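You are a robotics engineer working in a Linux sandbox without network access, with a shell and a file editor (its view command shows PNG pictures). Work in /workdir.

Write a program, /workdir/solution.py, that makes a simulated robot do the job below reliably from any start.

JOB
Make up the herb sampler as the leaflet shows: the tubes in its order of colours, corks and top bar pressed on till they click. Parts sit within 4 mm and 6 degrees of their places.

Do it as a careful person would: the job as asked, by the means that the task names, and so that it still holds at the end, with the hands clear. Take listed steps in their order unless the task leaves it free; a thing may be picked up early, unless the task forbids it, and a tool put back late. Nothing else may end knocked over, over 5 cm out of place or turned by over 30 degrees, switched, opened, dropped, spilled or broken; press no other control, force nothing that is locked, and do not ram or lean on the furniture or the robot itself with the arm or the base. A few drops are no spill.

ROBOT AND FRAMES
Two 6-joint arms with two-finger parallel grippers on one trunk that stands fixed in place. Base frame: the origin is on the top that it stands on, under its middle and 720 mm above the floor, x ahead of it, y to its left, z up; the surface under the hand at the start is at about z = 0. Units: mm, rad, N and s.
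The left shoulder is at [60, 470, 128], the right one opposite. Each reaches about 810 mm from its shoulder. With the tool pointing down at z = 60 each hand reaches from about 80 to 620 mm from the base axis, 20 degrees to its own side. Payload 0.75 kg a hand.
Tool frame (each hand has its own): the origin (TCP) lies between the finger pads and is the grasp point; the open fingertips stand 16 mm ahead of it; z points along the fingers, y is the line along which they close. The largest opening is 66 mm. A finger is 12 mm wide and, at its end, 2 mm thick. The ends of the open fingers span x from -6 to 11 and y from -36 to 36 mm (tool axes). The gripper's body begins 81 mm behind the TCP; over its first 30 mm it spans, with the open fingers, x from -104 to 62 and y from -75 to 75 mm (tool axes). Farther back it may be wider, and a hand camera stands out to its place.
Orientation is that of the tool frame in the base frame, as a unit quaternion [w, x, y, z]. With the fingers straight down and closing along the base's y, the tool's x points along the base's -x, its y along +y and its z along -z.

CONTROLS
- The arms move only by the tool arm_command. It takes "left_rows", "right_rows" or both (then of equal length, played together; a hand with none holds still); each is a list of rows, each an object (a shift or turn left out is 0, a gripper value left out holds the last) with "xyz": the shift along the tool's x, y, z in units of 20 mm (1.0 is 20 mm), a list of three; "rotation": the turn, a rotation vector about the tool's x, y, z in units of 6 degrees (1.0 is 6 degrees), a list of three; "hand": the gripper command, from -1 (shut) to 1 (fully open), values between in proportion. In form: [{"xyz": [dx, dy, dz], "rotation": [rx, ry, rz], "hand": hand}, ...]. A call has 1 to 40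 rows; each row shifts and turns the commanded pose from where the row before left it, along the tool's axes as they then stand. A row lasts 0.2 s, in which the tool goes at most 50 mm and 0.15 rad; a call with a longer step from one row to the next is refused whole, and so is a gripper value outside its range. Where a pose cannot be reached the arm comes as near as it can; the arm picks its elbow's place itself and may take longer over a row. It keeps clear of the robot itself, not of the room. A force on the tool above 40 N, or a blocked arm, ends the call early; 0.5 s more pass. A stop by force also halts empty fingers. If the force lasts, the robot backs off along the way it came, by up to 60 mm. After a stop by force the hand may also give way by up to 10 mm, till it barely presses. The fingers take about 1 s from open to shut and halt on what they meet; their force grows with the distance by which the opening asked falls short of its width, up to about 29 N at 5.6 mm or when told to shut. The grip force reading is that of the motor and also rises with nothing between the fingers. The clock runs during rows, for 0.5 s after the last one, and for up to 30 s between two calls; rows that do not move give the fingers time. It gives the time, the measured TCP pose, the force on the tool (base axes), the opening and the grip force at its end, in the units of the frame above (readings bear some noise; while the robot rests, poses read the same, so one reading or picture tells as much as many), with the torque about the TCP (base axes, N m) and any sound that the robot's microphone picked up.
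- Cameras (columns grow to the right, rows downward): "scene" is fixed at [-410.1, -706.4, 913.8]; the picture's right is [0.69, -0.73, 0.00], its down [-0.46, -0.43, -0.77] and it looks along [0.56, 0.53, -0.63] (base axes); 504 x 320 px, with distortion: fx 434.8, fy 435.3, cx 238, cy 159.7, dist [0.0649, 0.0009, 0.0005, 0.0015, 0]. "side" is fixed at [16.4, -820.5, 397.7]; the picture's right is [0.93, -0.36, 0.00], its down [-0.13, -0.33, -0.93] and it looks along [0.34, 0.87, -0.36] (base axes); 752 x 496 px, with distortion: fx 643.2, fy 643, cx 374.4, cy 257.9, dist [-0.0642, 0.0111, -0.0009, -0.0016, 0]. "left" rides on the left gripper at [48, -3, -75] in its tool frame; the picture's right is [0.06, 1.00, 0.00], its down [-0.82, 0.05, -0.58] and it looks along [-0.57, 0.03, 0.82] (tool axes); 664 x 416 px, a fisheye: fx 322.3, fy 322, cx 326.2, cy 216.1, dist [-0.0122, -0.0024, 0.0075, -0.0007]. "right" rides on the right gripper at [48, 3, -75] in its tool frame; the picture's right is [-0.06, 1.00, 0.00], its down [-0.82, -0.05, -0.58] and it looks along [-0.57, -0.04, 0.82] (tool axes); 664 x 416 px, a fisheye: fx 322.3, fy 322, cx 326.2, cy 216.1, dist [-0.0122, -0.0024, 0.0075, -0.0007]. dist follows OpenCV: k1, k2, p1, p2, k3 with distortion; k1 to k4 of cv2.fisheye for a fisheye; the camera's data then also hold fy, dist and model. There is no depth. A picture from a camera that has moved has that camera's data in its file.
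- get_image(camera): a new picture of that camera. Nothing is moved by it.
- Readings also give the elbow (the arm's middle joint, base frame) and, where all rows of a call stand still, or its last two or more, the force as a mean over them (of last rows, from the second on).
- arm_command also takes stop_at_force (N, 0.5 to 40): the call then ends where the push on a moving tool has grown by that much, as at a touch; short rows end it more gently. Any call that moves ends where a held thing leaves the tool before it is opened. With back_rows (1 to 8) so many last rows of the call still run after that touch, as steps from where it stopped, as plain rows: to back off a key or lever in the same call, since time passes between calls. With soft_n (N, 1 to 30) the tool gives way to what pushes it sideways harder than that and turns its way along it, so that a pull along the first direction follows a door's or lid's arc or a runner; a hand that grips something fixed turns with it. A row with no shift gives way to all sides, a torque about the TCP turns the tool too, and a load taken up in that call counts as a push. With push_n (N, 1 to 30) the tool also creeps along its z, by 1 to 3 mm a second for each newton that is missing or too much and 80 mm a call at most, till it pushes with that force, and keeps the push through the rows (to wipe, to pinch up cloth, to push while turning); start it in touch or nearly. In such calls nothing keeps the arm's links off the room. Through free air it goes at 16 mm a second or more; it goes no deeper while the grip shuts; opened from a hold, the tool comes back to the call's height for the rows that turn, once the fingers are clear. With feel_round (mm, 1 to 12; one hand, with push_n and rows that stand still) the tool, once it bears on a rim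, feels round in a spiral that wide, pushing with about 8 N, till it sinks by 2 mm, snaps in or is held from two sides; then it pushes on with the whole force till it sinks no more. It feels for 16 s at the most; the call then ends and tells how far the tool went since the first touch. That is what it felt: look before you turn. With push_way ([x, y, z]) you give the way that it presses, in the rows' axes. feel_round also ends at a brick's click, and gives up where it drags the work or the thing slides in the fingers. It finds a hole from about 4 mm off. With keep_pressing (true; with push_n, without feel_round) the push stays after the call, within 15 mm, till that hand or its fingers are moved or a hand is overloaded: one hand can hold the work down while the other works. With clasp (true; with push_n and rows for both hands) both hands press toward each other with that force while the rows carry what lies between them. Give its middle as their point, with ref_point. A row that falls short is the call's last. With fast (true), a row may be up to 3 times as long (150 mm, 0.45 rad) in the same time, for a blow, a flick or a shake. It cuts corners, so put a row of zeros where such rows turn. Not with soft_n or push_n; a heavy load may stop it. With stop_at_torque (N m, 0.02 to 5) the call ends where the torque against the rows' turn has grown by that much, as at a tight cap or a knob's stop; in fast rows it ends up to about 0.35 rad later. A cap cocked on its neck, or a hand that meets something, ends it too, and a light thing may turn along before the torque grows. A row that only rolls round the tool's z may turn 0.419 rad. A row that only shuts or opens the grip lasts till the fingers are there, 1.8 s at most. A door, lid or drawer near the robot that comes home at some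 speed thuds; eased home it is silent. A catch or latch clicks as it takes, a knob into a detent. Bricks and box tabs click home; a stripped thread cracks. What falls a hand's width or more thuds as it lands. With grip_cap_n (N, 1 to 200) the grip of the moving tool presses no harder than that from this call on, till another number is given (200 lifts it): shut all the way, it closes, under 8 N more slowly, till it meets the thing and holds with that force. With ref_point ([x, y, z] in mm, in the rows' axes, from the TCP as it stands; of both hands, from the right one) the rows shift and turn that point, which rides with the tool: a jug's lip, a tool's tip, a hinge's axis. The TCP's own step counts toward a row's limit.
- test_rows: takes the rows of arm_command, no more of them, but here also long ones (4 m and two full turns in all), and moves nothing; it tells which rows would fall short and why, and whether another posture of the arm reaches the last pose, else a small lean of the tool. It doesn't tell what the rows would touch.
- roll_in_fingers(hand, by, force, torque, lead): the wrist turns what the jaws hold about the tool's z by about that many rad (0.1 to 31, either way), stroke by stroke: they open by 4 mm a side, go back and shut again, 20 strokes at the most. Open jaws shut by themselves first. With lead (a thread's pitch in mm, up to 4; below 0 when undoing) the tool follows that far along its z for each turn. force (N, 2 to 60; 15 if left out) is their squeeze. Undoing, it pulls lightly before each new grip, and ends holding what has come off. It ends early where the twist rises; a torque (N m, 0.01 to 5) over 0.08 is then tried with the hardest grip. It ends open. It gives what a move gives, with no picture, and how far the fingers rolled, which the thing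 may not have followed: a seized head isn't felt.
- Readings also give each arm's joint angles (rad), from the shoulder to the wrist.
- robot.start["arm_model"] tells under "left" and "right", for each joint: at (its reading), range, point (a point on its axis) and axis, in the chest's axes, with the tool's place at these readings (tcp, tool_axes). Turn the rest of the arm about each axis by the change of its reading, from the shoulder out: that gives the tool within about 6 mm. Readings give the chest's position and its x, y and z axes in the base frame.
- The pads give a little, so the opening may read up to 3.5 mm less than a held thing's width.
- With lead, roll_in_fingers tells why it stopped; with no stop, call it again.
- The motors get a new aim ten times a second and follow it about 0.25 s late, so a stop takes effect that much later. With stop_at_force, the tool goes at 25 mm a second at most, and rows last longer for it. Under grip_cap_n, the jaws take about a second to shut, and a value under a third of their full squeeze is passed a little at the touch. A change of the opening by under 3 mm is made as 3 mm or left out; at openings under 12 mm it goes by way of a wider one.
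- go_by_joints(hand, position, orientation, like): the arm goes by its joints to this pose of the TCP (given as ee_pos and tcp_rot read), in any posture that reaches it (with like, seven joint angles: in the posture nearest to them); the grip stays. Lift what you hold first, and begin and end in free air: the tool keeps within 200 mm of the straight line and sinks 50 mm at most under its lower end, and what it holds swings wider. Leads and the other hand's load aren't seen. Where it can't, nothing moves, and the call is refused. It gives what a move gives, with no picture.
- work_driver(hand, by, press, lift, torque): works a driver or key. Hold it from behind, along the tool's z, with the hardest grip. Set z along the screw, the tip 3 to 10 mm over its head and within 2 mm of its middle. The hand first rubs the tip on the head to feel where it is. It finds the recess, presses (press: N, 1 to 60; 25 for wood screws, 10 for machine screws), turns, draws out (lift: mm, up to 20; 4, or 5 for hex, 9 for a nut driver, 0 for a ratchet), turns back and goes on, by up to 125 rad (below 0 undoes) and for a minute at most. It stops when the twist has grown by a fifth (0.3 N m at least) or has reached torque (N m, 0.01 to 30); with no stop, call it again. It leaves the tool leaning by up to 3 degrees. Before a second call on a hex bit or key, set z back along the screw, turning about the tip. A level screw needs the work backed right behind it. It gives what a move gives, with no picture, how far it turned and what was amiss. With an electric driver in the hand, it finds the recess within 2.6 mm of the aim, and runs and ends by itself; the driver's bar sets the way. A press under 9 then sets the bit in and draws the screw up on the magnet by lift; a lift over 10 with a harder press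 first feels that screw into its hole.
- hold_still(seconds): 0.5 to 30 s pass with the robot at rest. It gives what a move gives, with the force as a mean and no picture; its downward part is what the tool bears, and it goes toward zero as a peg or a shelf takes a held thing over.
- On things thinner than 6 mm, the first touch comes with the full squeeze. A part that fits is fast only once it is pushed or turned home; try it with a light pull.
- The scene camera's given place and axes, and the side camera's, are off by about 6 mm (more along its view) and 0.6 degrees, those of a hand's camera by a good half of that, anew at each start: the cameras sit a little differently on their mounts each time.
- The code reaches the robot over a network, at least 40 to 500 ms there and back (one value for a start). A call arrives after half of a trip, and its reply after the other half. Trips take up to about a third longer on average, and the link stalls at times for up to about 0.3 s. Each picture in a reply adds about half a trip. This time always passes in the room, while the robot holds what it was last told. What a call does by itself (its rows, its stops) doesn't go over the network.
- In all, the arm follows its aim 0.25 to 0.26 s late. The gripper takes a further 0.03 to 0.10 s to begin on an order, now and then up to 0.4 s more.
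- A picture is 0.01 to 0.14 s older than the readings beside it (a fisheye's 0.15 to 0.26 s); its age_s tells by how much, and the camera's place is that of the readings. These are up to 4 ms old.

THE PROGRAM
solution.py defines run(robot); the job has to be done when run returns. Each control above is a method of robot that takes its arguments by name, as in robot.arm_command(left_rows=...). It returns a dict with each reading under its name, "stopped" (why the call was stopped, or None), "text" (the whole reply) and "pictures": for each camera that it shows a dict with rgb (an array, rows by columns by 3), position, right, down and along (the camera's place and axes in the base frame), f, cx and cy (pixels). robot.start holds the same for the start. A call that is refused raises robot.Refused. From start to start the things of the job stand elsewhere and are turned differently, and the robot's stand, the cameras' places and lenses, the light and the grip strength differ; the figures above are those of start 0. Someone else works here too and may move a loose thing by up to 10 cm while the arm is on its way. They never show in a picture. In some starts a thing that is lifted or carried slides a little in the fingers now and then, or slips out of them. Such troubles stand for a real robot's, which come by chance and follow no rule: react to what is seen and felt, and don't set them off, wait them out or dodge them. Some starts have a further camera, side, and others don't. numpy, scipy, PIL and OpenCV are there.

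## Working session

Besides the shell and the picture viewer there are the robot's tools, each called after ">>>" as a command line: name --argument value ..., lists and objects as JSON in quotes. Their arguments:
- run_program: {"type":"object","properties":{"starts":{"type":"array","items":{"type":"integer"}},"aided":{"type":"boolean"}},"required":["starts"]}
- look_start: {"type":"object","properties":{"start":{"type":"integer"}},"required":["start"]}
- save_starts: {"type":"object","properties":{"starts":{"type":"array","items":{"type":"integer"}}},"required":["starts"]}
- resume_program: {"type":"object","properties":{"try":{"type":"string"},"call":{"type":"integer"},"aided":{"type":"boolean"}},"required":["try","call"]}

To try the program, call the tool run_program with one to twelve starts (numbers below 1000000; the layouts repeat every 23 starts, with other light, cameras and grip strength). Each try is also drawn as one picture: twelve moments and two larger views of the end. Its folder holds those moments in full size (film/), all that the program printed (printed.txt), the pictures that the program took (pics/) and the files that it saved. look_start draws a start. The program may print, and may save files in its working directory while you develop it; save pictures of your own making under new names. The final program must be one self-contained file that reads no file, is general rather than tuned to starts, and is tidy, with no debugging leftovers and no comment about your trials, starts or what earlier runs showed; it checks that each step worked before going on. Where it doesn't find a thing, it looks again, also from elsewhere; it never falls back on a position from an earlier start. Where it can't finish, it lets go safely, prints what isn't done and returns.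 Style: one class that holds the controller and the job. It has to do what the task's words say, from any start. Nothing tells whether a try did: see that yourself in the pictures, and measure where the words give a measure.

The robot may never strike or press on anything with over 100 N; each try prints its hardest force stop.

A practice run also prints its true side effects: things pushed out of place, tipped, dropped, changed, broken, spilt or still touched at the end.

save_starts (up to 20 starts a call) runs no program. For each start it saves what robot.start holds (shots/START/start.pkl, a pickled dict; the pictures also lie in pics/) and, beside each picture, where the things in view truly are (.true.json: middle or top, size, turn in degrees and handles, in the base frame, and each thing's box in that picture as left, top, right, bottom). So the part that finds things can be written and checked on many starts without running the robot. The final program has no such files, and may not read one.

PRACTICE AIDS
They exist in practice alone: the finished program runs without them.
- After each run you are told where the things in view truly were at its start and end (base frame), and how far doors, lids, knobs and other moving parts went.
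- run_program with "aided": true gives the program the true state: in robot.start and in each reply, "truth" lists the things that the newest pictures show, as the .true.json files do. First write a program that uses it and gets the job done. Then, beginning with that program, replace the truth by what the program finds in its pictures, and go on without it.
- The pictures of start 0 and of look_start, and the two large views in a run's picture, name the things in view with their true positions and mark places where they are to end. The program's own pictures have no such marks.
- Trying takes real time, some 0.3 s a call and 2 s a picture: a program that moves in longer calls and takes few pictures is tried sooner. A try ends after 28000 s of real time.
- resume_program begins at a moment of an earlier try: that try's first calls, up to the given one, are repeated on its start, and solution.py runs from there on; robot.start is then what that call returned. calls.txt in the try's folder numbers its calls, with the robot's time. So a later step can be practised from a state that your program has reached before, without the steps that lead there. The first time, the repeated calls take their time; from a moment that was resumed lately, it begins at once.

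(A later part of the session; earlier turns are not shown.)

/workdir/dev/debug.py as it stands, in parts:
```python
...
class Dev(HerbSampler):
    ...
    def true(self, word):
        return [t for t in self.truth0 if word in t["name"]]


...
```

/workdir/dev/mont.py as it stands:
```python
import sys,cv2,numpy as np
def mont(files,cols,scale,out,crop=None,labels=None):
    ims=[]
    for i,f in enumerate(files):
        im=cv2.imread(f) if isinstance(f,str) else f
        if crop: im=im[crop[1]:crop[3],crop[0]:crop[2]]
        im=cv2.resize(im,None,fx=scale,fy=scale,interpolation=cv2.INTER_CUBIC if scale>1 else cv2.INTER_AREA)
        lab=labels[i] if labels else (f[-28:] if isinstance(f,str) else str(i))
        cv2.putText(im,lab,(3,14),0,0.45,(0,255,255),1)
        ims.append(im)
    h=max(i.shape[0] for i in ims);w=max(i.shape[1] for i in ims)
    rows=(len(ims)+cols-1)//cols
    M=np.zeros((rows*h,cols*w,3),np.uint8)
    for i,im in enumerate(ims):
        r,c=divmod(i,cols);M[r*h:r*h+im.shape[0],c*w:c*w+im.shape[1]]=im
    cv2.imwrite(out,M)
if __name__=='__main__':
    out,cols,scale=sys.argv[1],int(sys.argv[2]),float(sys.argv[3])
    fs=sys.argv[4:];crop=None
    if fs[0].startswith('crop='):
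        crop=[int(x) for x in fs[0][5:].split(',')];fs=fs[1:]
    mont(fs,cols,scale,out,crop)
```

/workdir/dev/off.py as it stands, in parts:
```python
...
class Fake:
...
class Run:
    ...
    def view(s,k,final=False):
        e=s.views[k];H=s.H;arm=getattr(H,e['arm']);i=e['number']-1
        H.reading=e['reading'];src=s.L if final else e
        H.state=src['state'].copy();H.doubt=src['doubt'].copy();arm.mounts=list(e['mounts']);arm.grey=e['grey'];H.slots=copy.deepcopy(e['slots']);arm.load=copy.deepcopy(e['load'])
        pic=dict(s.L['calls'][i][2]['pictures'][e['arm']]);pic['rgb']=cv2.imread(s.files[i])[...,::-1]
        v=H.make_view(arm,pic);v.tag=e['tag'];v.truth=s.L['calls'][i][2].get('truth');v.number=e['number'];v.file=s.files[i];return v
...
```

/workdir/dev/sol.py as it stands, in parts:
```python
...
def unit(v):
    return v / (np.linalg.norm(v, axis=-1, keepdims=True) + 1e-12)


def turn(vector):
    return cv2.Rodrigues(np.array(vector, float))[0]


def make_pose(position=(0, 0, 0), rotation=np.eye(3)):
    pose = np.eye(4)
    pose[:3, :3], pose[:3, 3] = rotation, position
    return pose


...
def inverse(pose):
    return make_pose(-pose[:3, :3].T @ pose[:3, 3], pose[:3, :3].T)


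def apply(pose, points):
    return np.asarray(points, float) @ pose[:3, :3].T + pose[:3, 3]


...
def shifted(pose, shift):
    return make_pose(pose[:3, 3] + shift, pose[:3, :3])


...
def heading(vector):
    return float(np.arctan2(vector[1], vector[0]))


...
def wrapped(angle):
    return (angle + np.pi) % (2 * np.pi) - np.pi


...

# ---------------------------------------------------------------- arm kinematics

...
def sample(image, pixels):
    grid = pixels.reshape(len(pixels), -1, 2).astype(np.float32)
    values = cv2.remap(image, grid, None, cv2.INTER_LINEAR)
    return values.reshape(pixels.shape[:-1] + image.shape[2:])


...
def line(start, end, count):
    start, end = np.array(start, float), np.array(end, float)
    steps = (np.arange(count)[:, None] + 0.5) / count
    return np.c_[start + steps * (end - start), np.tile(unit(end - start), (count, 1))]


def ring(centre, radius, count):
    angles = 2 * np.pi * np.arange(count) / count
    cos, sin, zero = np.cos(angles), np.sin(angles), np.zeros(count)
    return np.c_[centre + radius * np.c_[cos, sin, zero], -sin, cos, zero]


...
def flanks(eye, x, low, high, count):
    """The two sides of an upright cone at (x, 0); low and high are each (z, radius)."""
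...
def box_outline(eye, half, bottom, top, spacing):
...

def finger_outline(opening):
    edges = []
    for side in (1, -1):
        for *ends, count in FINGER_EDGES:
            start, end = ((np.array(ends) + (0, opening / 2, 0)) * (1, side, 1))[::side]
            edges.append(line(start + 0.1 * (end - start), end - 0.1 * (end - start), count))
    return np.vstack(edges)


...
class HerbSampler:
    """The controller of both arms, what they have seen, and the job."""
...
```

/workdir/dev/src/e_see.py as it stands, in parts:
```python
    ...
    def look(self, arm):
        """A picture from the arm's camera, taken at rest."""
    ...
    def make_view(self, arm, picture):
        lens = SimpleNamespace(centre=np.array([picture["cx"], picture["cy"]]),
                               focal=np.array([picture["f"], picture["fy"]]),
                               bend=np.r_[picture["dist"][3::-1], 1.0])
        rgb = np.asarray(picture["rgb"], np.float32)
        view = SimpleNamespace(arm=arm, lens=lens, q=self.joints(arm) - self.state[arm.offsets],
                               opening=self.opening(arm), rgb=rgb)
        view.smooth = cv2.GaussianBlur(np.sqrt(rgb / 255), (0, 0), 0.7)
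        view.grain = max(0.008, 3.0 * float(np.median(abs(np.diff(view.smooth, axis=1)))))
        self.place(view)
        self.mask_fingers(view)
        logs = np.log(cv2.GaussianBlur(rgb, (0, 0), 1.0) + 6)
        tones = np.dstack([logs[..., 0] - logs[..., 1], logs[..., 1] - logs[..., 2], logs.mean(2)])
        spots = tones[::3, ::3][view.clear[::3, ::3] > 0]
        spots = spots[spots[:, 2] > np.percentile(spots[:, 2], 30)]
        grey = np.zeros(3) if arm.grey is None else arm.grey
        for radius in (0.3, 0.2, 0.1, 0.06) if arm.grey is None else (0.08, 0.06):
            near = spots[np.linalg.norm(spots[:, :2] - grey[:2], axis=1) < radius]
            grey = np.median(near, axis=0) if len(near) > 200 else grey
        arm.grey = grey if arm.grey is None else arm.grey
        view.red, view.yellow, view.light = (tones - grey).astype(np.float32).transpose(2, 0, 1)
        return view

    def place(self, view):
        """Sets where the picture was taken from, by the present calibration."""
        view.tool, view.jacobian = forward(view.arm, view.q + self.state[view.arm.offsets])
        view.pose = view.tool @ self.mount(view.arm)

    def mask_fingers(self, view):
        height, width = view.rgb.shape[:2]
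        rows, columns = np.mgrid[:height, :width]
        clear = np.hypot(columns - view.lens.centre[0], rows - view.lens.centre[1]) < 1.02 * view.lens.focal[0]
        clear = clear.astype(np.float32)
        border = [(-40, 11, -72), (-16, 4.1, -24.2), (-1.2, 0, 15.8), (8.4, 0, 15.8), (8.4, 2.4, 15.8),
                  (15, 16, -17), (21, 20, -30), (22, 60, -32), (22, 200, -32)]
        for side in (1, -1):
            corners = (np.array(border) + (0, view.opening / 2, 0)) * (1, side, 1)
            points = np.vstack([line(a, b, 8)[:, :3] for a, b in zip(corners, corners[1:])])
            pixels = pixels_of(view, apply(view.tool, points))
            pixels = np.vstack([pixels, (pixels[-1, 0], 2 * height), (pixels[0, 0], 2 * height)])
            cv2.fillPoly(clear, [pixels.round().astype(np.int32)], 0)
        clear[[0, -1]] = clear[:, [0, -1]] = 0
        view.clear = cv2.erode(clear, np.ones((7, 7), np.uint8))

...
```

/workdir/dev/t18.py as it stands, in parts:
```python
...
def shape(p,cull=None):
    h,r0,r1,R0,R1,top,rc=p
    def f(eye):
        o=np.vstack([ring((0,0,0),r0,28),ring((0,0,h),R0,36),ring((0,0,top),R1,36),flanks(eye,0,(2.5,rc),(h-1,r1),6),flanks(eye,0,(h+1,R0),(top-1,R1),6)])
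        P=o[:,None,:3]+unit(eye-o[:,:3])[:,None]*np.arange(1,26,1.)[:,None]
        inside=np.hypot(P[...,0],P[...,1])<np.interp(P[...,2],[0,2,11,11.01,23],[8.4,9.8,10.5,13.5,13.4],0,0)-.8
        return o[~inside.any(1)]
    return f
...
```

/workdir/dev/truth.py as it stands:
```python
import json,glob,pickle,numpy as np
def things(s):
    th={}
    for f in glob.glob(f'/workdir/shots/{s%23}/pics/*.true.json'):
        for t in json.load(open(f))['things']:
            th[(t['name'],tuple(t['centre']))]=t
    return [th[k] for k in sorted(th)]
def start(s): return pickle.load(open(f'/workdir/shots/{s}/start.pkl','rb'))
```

View /tmp/a.png

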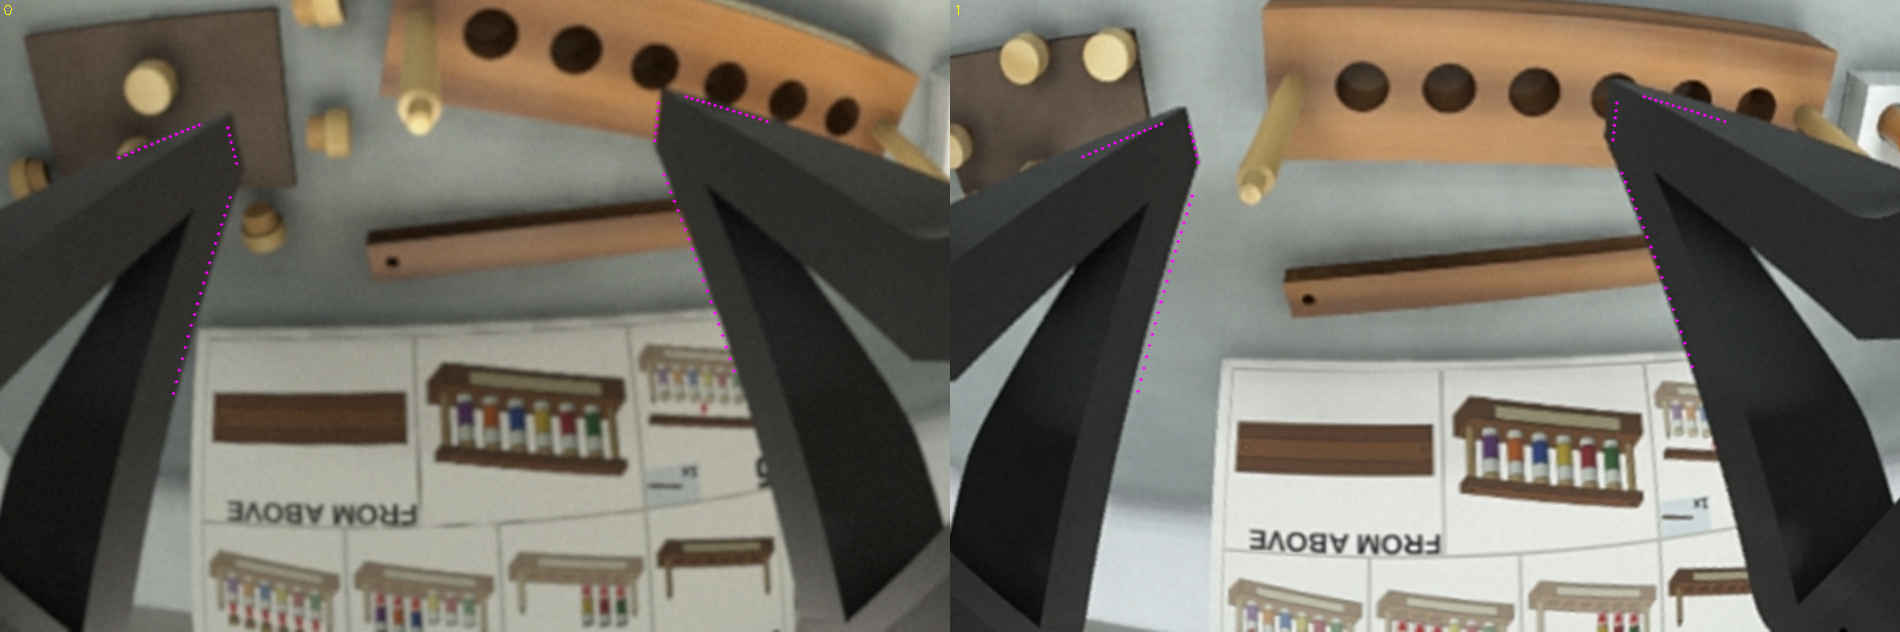

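```bash
cd /workdir/dev; cat > src/b_const.py <<'EOF'

# The kit. Each part has its origin in the middle of its underside and its z upward.
STAND_HALF, STAND_FOOT, STAND_TOP = (152.0, 40.0), 2.5, 40.0
HOLES, HOLE_RADIUS, HOLE_FLOOR = 42.0 * (np.arange(6) - 2.5), 12.6, 10.0
POST_X, POST_RADIUS, POST_TOP = 138.0, 7.0, 134.0
PEG_RADIUS, PEG_TOP = 4.0, 146.0
TUBE_LENGTH, TUBE_BORE = 110.0, 10.7
SLEEVE, SLEEVE_RADIUS = (44.0, 84.0), 12.7
PLUG_LENGTH, PLUG_RADIUS, PLUG_END = 11.0, 10.1, 8.35
CORK_HEIGHT, CORK_RADIUS = 22.8, 13.45
CORK_TILTS = np.radians([0, 68, 92, 180])
BAR_HALF, BAR_HEIGHT = (152.0, 15.0), 16.0
TRAY_FLOOR = 6.0
LEAFLET_HALF, LEAFLET_SLOPE, LEAFLET_ROW = (165.0, 210.0), np.radians(54), 55.0

# The robot.
JOINTS = [0, 1, 3, 4, 5, 6]
STIFFNESS = np.array([43.0, 265.0, 227.0, 10.0, 37.0, 10.4]) * 1000
WRIST_REACH = 596.0
FULL_OPENING = 66.0
PAD = np.array([3.5, 0.0, 10.5])
FINGER_EDGES = (((12.6, 10.6, -4.2), (8.4, 2.4, 15.8), 14),
                ((8.4, 0.0, 15.8), (-1.2, 0.0, 15.8), 6),
                ((-1.2, 0.0, 15.8), (-16.0, 4.1, -24.2), 20))
FINGER_BORDER = np.array([(-40, 11, -72), (-16, 4.1, -24.2), (-1.2, 0, 15.8), (8.4, 0, 15.8),
                          (8.4, 2.4, 15.8), (15, 16, -17), (21, 20, -30), (22, 60, -32), (22, 200, -32)])
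# Balls (x, y, z, radius) that fill a shut finger, and the rest of the hand.
FINGER_BALLS = np.array([(1, 1.5, 14, 2.2), (6.5, 1.5, 14, 2.2), (-1, 3.5, 6, 3.5), (8, 3.5, 6, 3.5),
                         (-3, 6.5, -5, 5), (9.5, 6.5, -5, 5), (-6, 10.5, -18, 7), (12.5, 10.5, -18, 7),
                         (-8, 15, -33, 9.5), (17, 15, -33, 9.5), (-9, 17, -50, 10.5), (8, 17, -50, 10.5),
                         (26, 17, -50, 10.5), (-3, 17, -66, 10), (18, 17, -66, 10)])
HAND_BALLS = np.array([(x, y, -88, 15) for x in (-10, 17) for y in np.linspace(-62, 62, 9)]
                      + [(46, 0, -81, 16), (-45, 0, -112, 20), (-86, 6, -109, 20), (-86, -6, -109, 20),
                         (-75, 0, -135, 25), (0, 0, -135, 40), (0, 0, -190, 45)])
UP = np.array([0.0, 0.0, 1.0])


class Trouble(Exception):
    """A step did not work."""
EOF
python3 - <<'EOF'
p='src/c_geom.py';s=open(p).read()
s=s.replace('''def finger_outline(opening):''','''def cork_outline(eye):
    outline = np.vstack([
        ring((0, 0, 0), PLUG_END, 24), flanks(eye, 0, (2.5, PLUG_RADIUS), (10, PLUG_RADIUS), 5),
        ring((0, 0, PLUG_LENGTH), CORK_RADIUS, 36), ring((0, 0, CORK_HEIGHT), CORK_RADIUS, 36),
        flanks(eye, 0, (PLUG_LENGTH + 1, CORK_RADIUS), (CORK_HEIGHT - 1, CORK_RADIUS), 5)])
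    sight = outline[:, None, :3] + unit(eye - outline[:, :3])[:, None] * np.arange(1, 26)[:, None]
    radius = np.interp(sight[..., 2], [0, 2, PLUG_LENGTH, PLUG_LENGTH + 0.01, CORK_HEIGHT],
                       [PLUG_END, PLUG_RADIUS, PLUG_RADIUS, CORK_RADIUS, CORK_RADIUS], 0, 0)
    return outline[(np.hypot(sight[..., 0], sight[..., 1]) > radius - 0.3).all(1)]


def bar_outline(eye):
    ends = [line((x, -13, BAR_HEIGHT), (x, 13, BAR_HEIGHT), 6) for x in (-BAR_HALF[0], BAR_HALF[0])]
    holes = [ring((x, 0, BAR_HEIGHT), PEG_RADIUS, 12) for x in (-POST_X, POST_X)]
    return np.vstack([box_outline(eye, BAR_HALF, 0.5, BAR_HEIGHT, 6), *ends, *holes])


def finger_outline(opening):''')
s=s.replace('''# ---------------------------------------------------------------- arm kinematics''','''def distance_to(points, solids):
    """From each point to the nearest solid: (pose of its middle, half sizes, rounding of its sides)."""
    nearest = np.full(points.shape[:-1], np.inf)
    for pose, half, rounding in solids:
        over = abs(apply(inverse(pose), points)) - half
        side = (np.linalg.norm(np.maximum(over[..., :2], 0), axis=-1) - rounding
                + np.minimum(over[..., :2].max(-1), 0))
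        outside = np.hypot(np.maximum(side, 0), np.maximum(over[..., 2], 0))
        nearest = np.minimum(nearest, outside + np.minimum(np.maximum(side, over[..., 2]), 0))
    return nearest


# ---------------------------------------------------------------- arm kinematics''')
s+='''

def peaks(score, size, least, most):
    """Indices of the highest local maxima."""
    found = np.argwhere((score == ndimage.maximum_filter(score, size)) & (score > least))
    return sorted(map(tuple, found), key=lambda index: -score[index])[:most]


def hue_gap(one, other):
    return abs(wrapped(heading(one) - heading(other)))


# ---------------------------------------------------------------- the loose parts
# `width` is what the gripper reads on a part, `grip` the height at which it is held.

TUBE = SimpleNamespace(
    name="tube", outline=tube_outline, half=np.array([0, 0, TUBE_LENGTH / 2]), rounding=SLEEVE_RADIUS,
    width=24.0, grip=95.0, balls=np.array([(0, 0, z, SLEEVE_RADIUS) for z in range(10, 101, 15)]))
CORK = SimpleNamespace(
    name="cork", outline=cork_outline, half=np.array([0, 0, CORK_HEIGHT / 2]), rounding=CORK_RADIUS,
    width=26.0, grip=17.0, balls=np.array([(0, 0, 13.0, 14.0)]))
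BAR = SimpleNamespace(
    name="top bar", outline=bar_outline, half=np.array([*BAR_HALF, BAR_HEIGHT / 2]), rounding=0.0,
    width=29.0, grip=9.0, balls=np.array([(x, y, 8, 8) for x in range(-144, 145, 12) for y in (-7, 7)]))


def middle_of(kind, pose):
    return apply(pose, kind.half * UP)


def tilt_of(pose):
    return float(np.arccos(np.clip(pose[2, 2], -1, 1)))


def lowest(kind, pose):
    """The height of the lowest point of a tube or cork."""
    rims = ((0, PLUG_END), (PLUG_LENGTH, CORK_RADIUS)) if kind is CORK else ((0, kind.rounding),)
    return min(apply(pose, z * UP)[2] - radius * np.sin(tilt_of(pose))
               for z, radius in (*rims, (2 * kind.half[2], kind.rounding)))


def resting(kind, spot, level, tilt=0.0, toward=0.0):
    """The pose of a part whose middle is over `spot` and whose top is tilted toward a heading."""
    pose = make_pose(rotation=turn(toward * UP) @ turn((0, tilt, 0)))
    return shifted(pose, np.r_[spot[:2] - middle_of(kind, pose)[:2], level - lowest(kind, pose)])
'''
open(p,'w').write(s)
p='src/e_see.py';s=open(p).read()
a=s.index('        logs = np.log(');b=s.index('    def place(self')
s=s[:a]+'''        self.balance(view)
        return view

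    def balance(self, view):
        """Adds hue, saturation and lightness, measured against the grey of the table."""
        arm, soft = view.arm, cv2.GaussianBlur(view.rgb, (0, 0), 1.0) + 6
        spots = np.log(soft[::3, ::3][view.clear[::3, ::3] > 0])
        spots = spots[spots.sum(1) > np.percentile(spots.sum(1), 30)]
        casts, grey = spots - spots.mean(1, keepdims=True), np.full(3, 5.0) if arm.grey is None else arm.grey
        for radius in (0.25, 0.16, 0.08, 0.05) if arm.grey is None else (0.07, 0.05):
            near = spots[np.linalg.norm(casts - (grey - grey.mean()), axis=1) < radius]
            grey = np.median(near, axis=0) if len(near) > 200 else grey
        arm.grey = grey if arm.grey is None else arm.grey
        red, green, blue = (soft / np.exp(grey)).astype(np.float32).transpose(2, 0, 1)
        view.light = np.maximum(np.maximum(red, green), blue)
        view.colour = np.dstack([red - (green + blue) / 2, 0.866 * (green - blue)]) / view.light[..., None]
        view.hue = np.degrees(np.arctan2(view.colour[..., 1], view.colour[..., 0]))
        view.saturation = np.linalg.norm(view.colour, axis=2)

'''+s[b:]
a=s.index('        border = [(-40');b=s.index('        for side in (1, -1):\n            corners')
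s=s[:a]+s[b:]
s=s.replace('(np.array(border) + (0','(FINGER_BORDER + (0')
open(p,'w').write(s)
EOF
cat src/*.py > sol.py; cat >> off.py <<'EOF'
def start_view(s,name):
    r=Fake();r.start=truth.start(s);H=HerbSampler(r);arm=getattr(H,name);r.get_image=lambda camera:r.start;r.hold_still=lambda seconds:r.start
    return H,H.look(arm)
def true_in(s,name): return json.load(open(f'/workdir/shots/{s}/pics/000_{name}.true.json'))['things']
EOF
cat > t21.py <<'EOF'
from off import *
import collections
D=collections.defaultdict(list)
for s in list(range(25))+[46]:
  for name in ('left','right'):
    H,v=start_view(s,name)
    for t in true_in(s,name):
        l,u,r,b=t['box']
        if t['name']=='cork': p=np.array([[(l+r)/2,(u+b)/2]]);key='cork%d'%(t['tilt']>0)
        elif 'board' in t['name'] or 'bar' in t['name']: p=np.array([[(l+r)/2,(u+b)/2]]);key=t['name']
        elif 'teak' in t['name']: continue
        elif 'tube' in t['name']: p=np.array([[(l+r)/2,(u+b)/2]]);key=t['name']
        else: continue
        if sample(v.clear,p)[0]>.9: D[key].append([sample(x,p)[0] for x in (v.hue,v.saturation,v.light)])
for k,x in D.items(): print(k,len(x),np.percentile(x,[3,15,50,85,97],axis=0).T.round(2).tolist())
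EOF
python3 t21.py
```

```text
Traceback (most recent call last):
  File "/workdir/dev/t21.py", line 8, in <module>
    l,u,r,b=t['box']
            ~^^^^^^^
KeyError: 'box'
```

```bash
cd /workdir; ls dev dev/src runs
```

```text
dev:
base.py
build.sh
debug.py
dims.py
e1.py
e2.py
e3.py
e4.py
e5.py
geo.py
lay.py
mont.py
off.py
sol.py
src
t1.py
t10.py
t11.py
t12.py
t13.py
t14.py
t15.py
t16.py
t17.py
t18.py
t19.py
t2.py
t20.py
t21.py
t3.py
t4.py
t5.py
t6.py
t7.py
t8.py
t9.py
truth.py

dev/src:
a_head.py
b_const.py
c_geom.py
d_ctrl.py
e_see.py
z_end.py

runs:
002_start1
004_start3
005_start3
006_start13
006_start3
006_start5
006_start7
007_start0
007_start5
008_start0
008_start5
```

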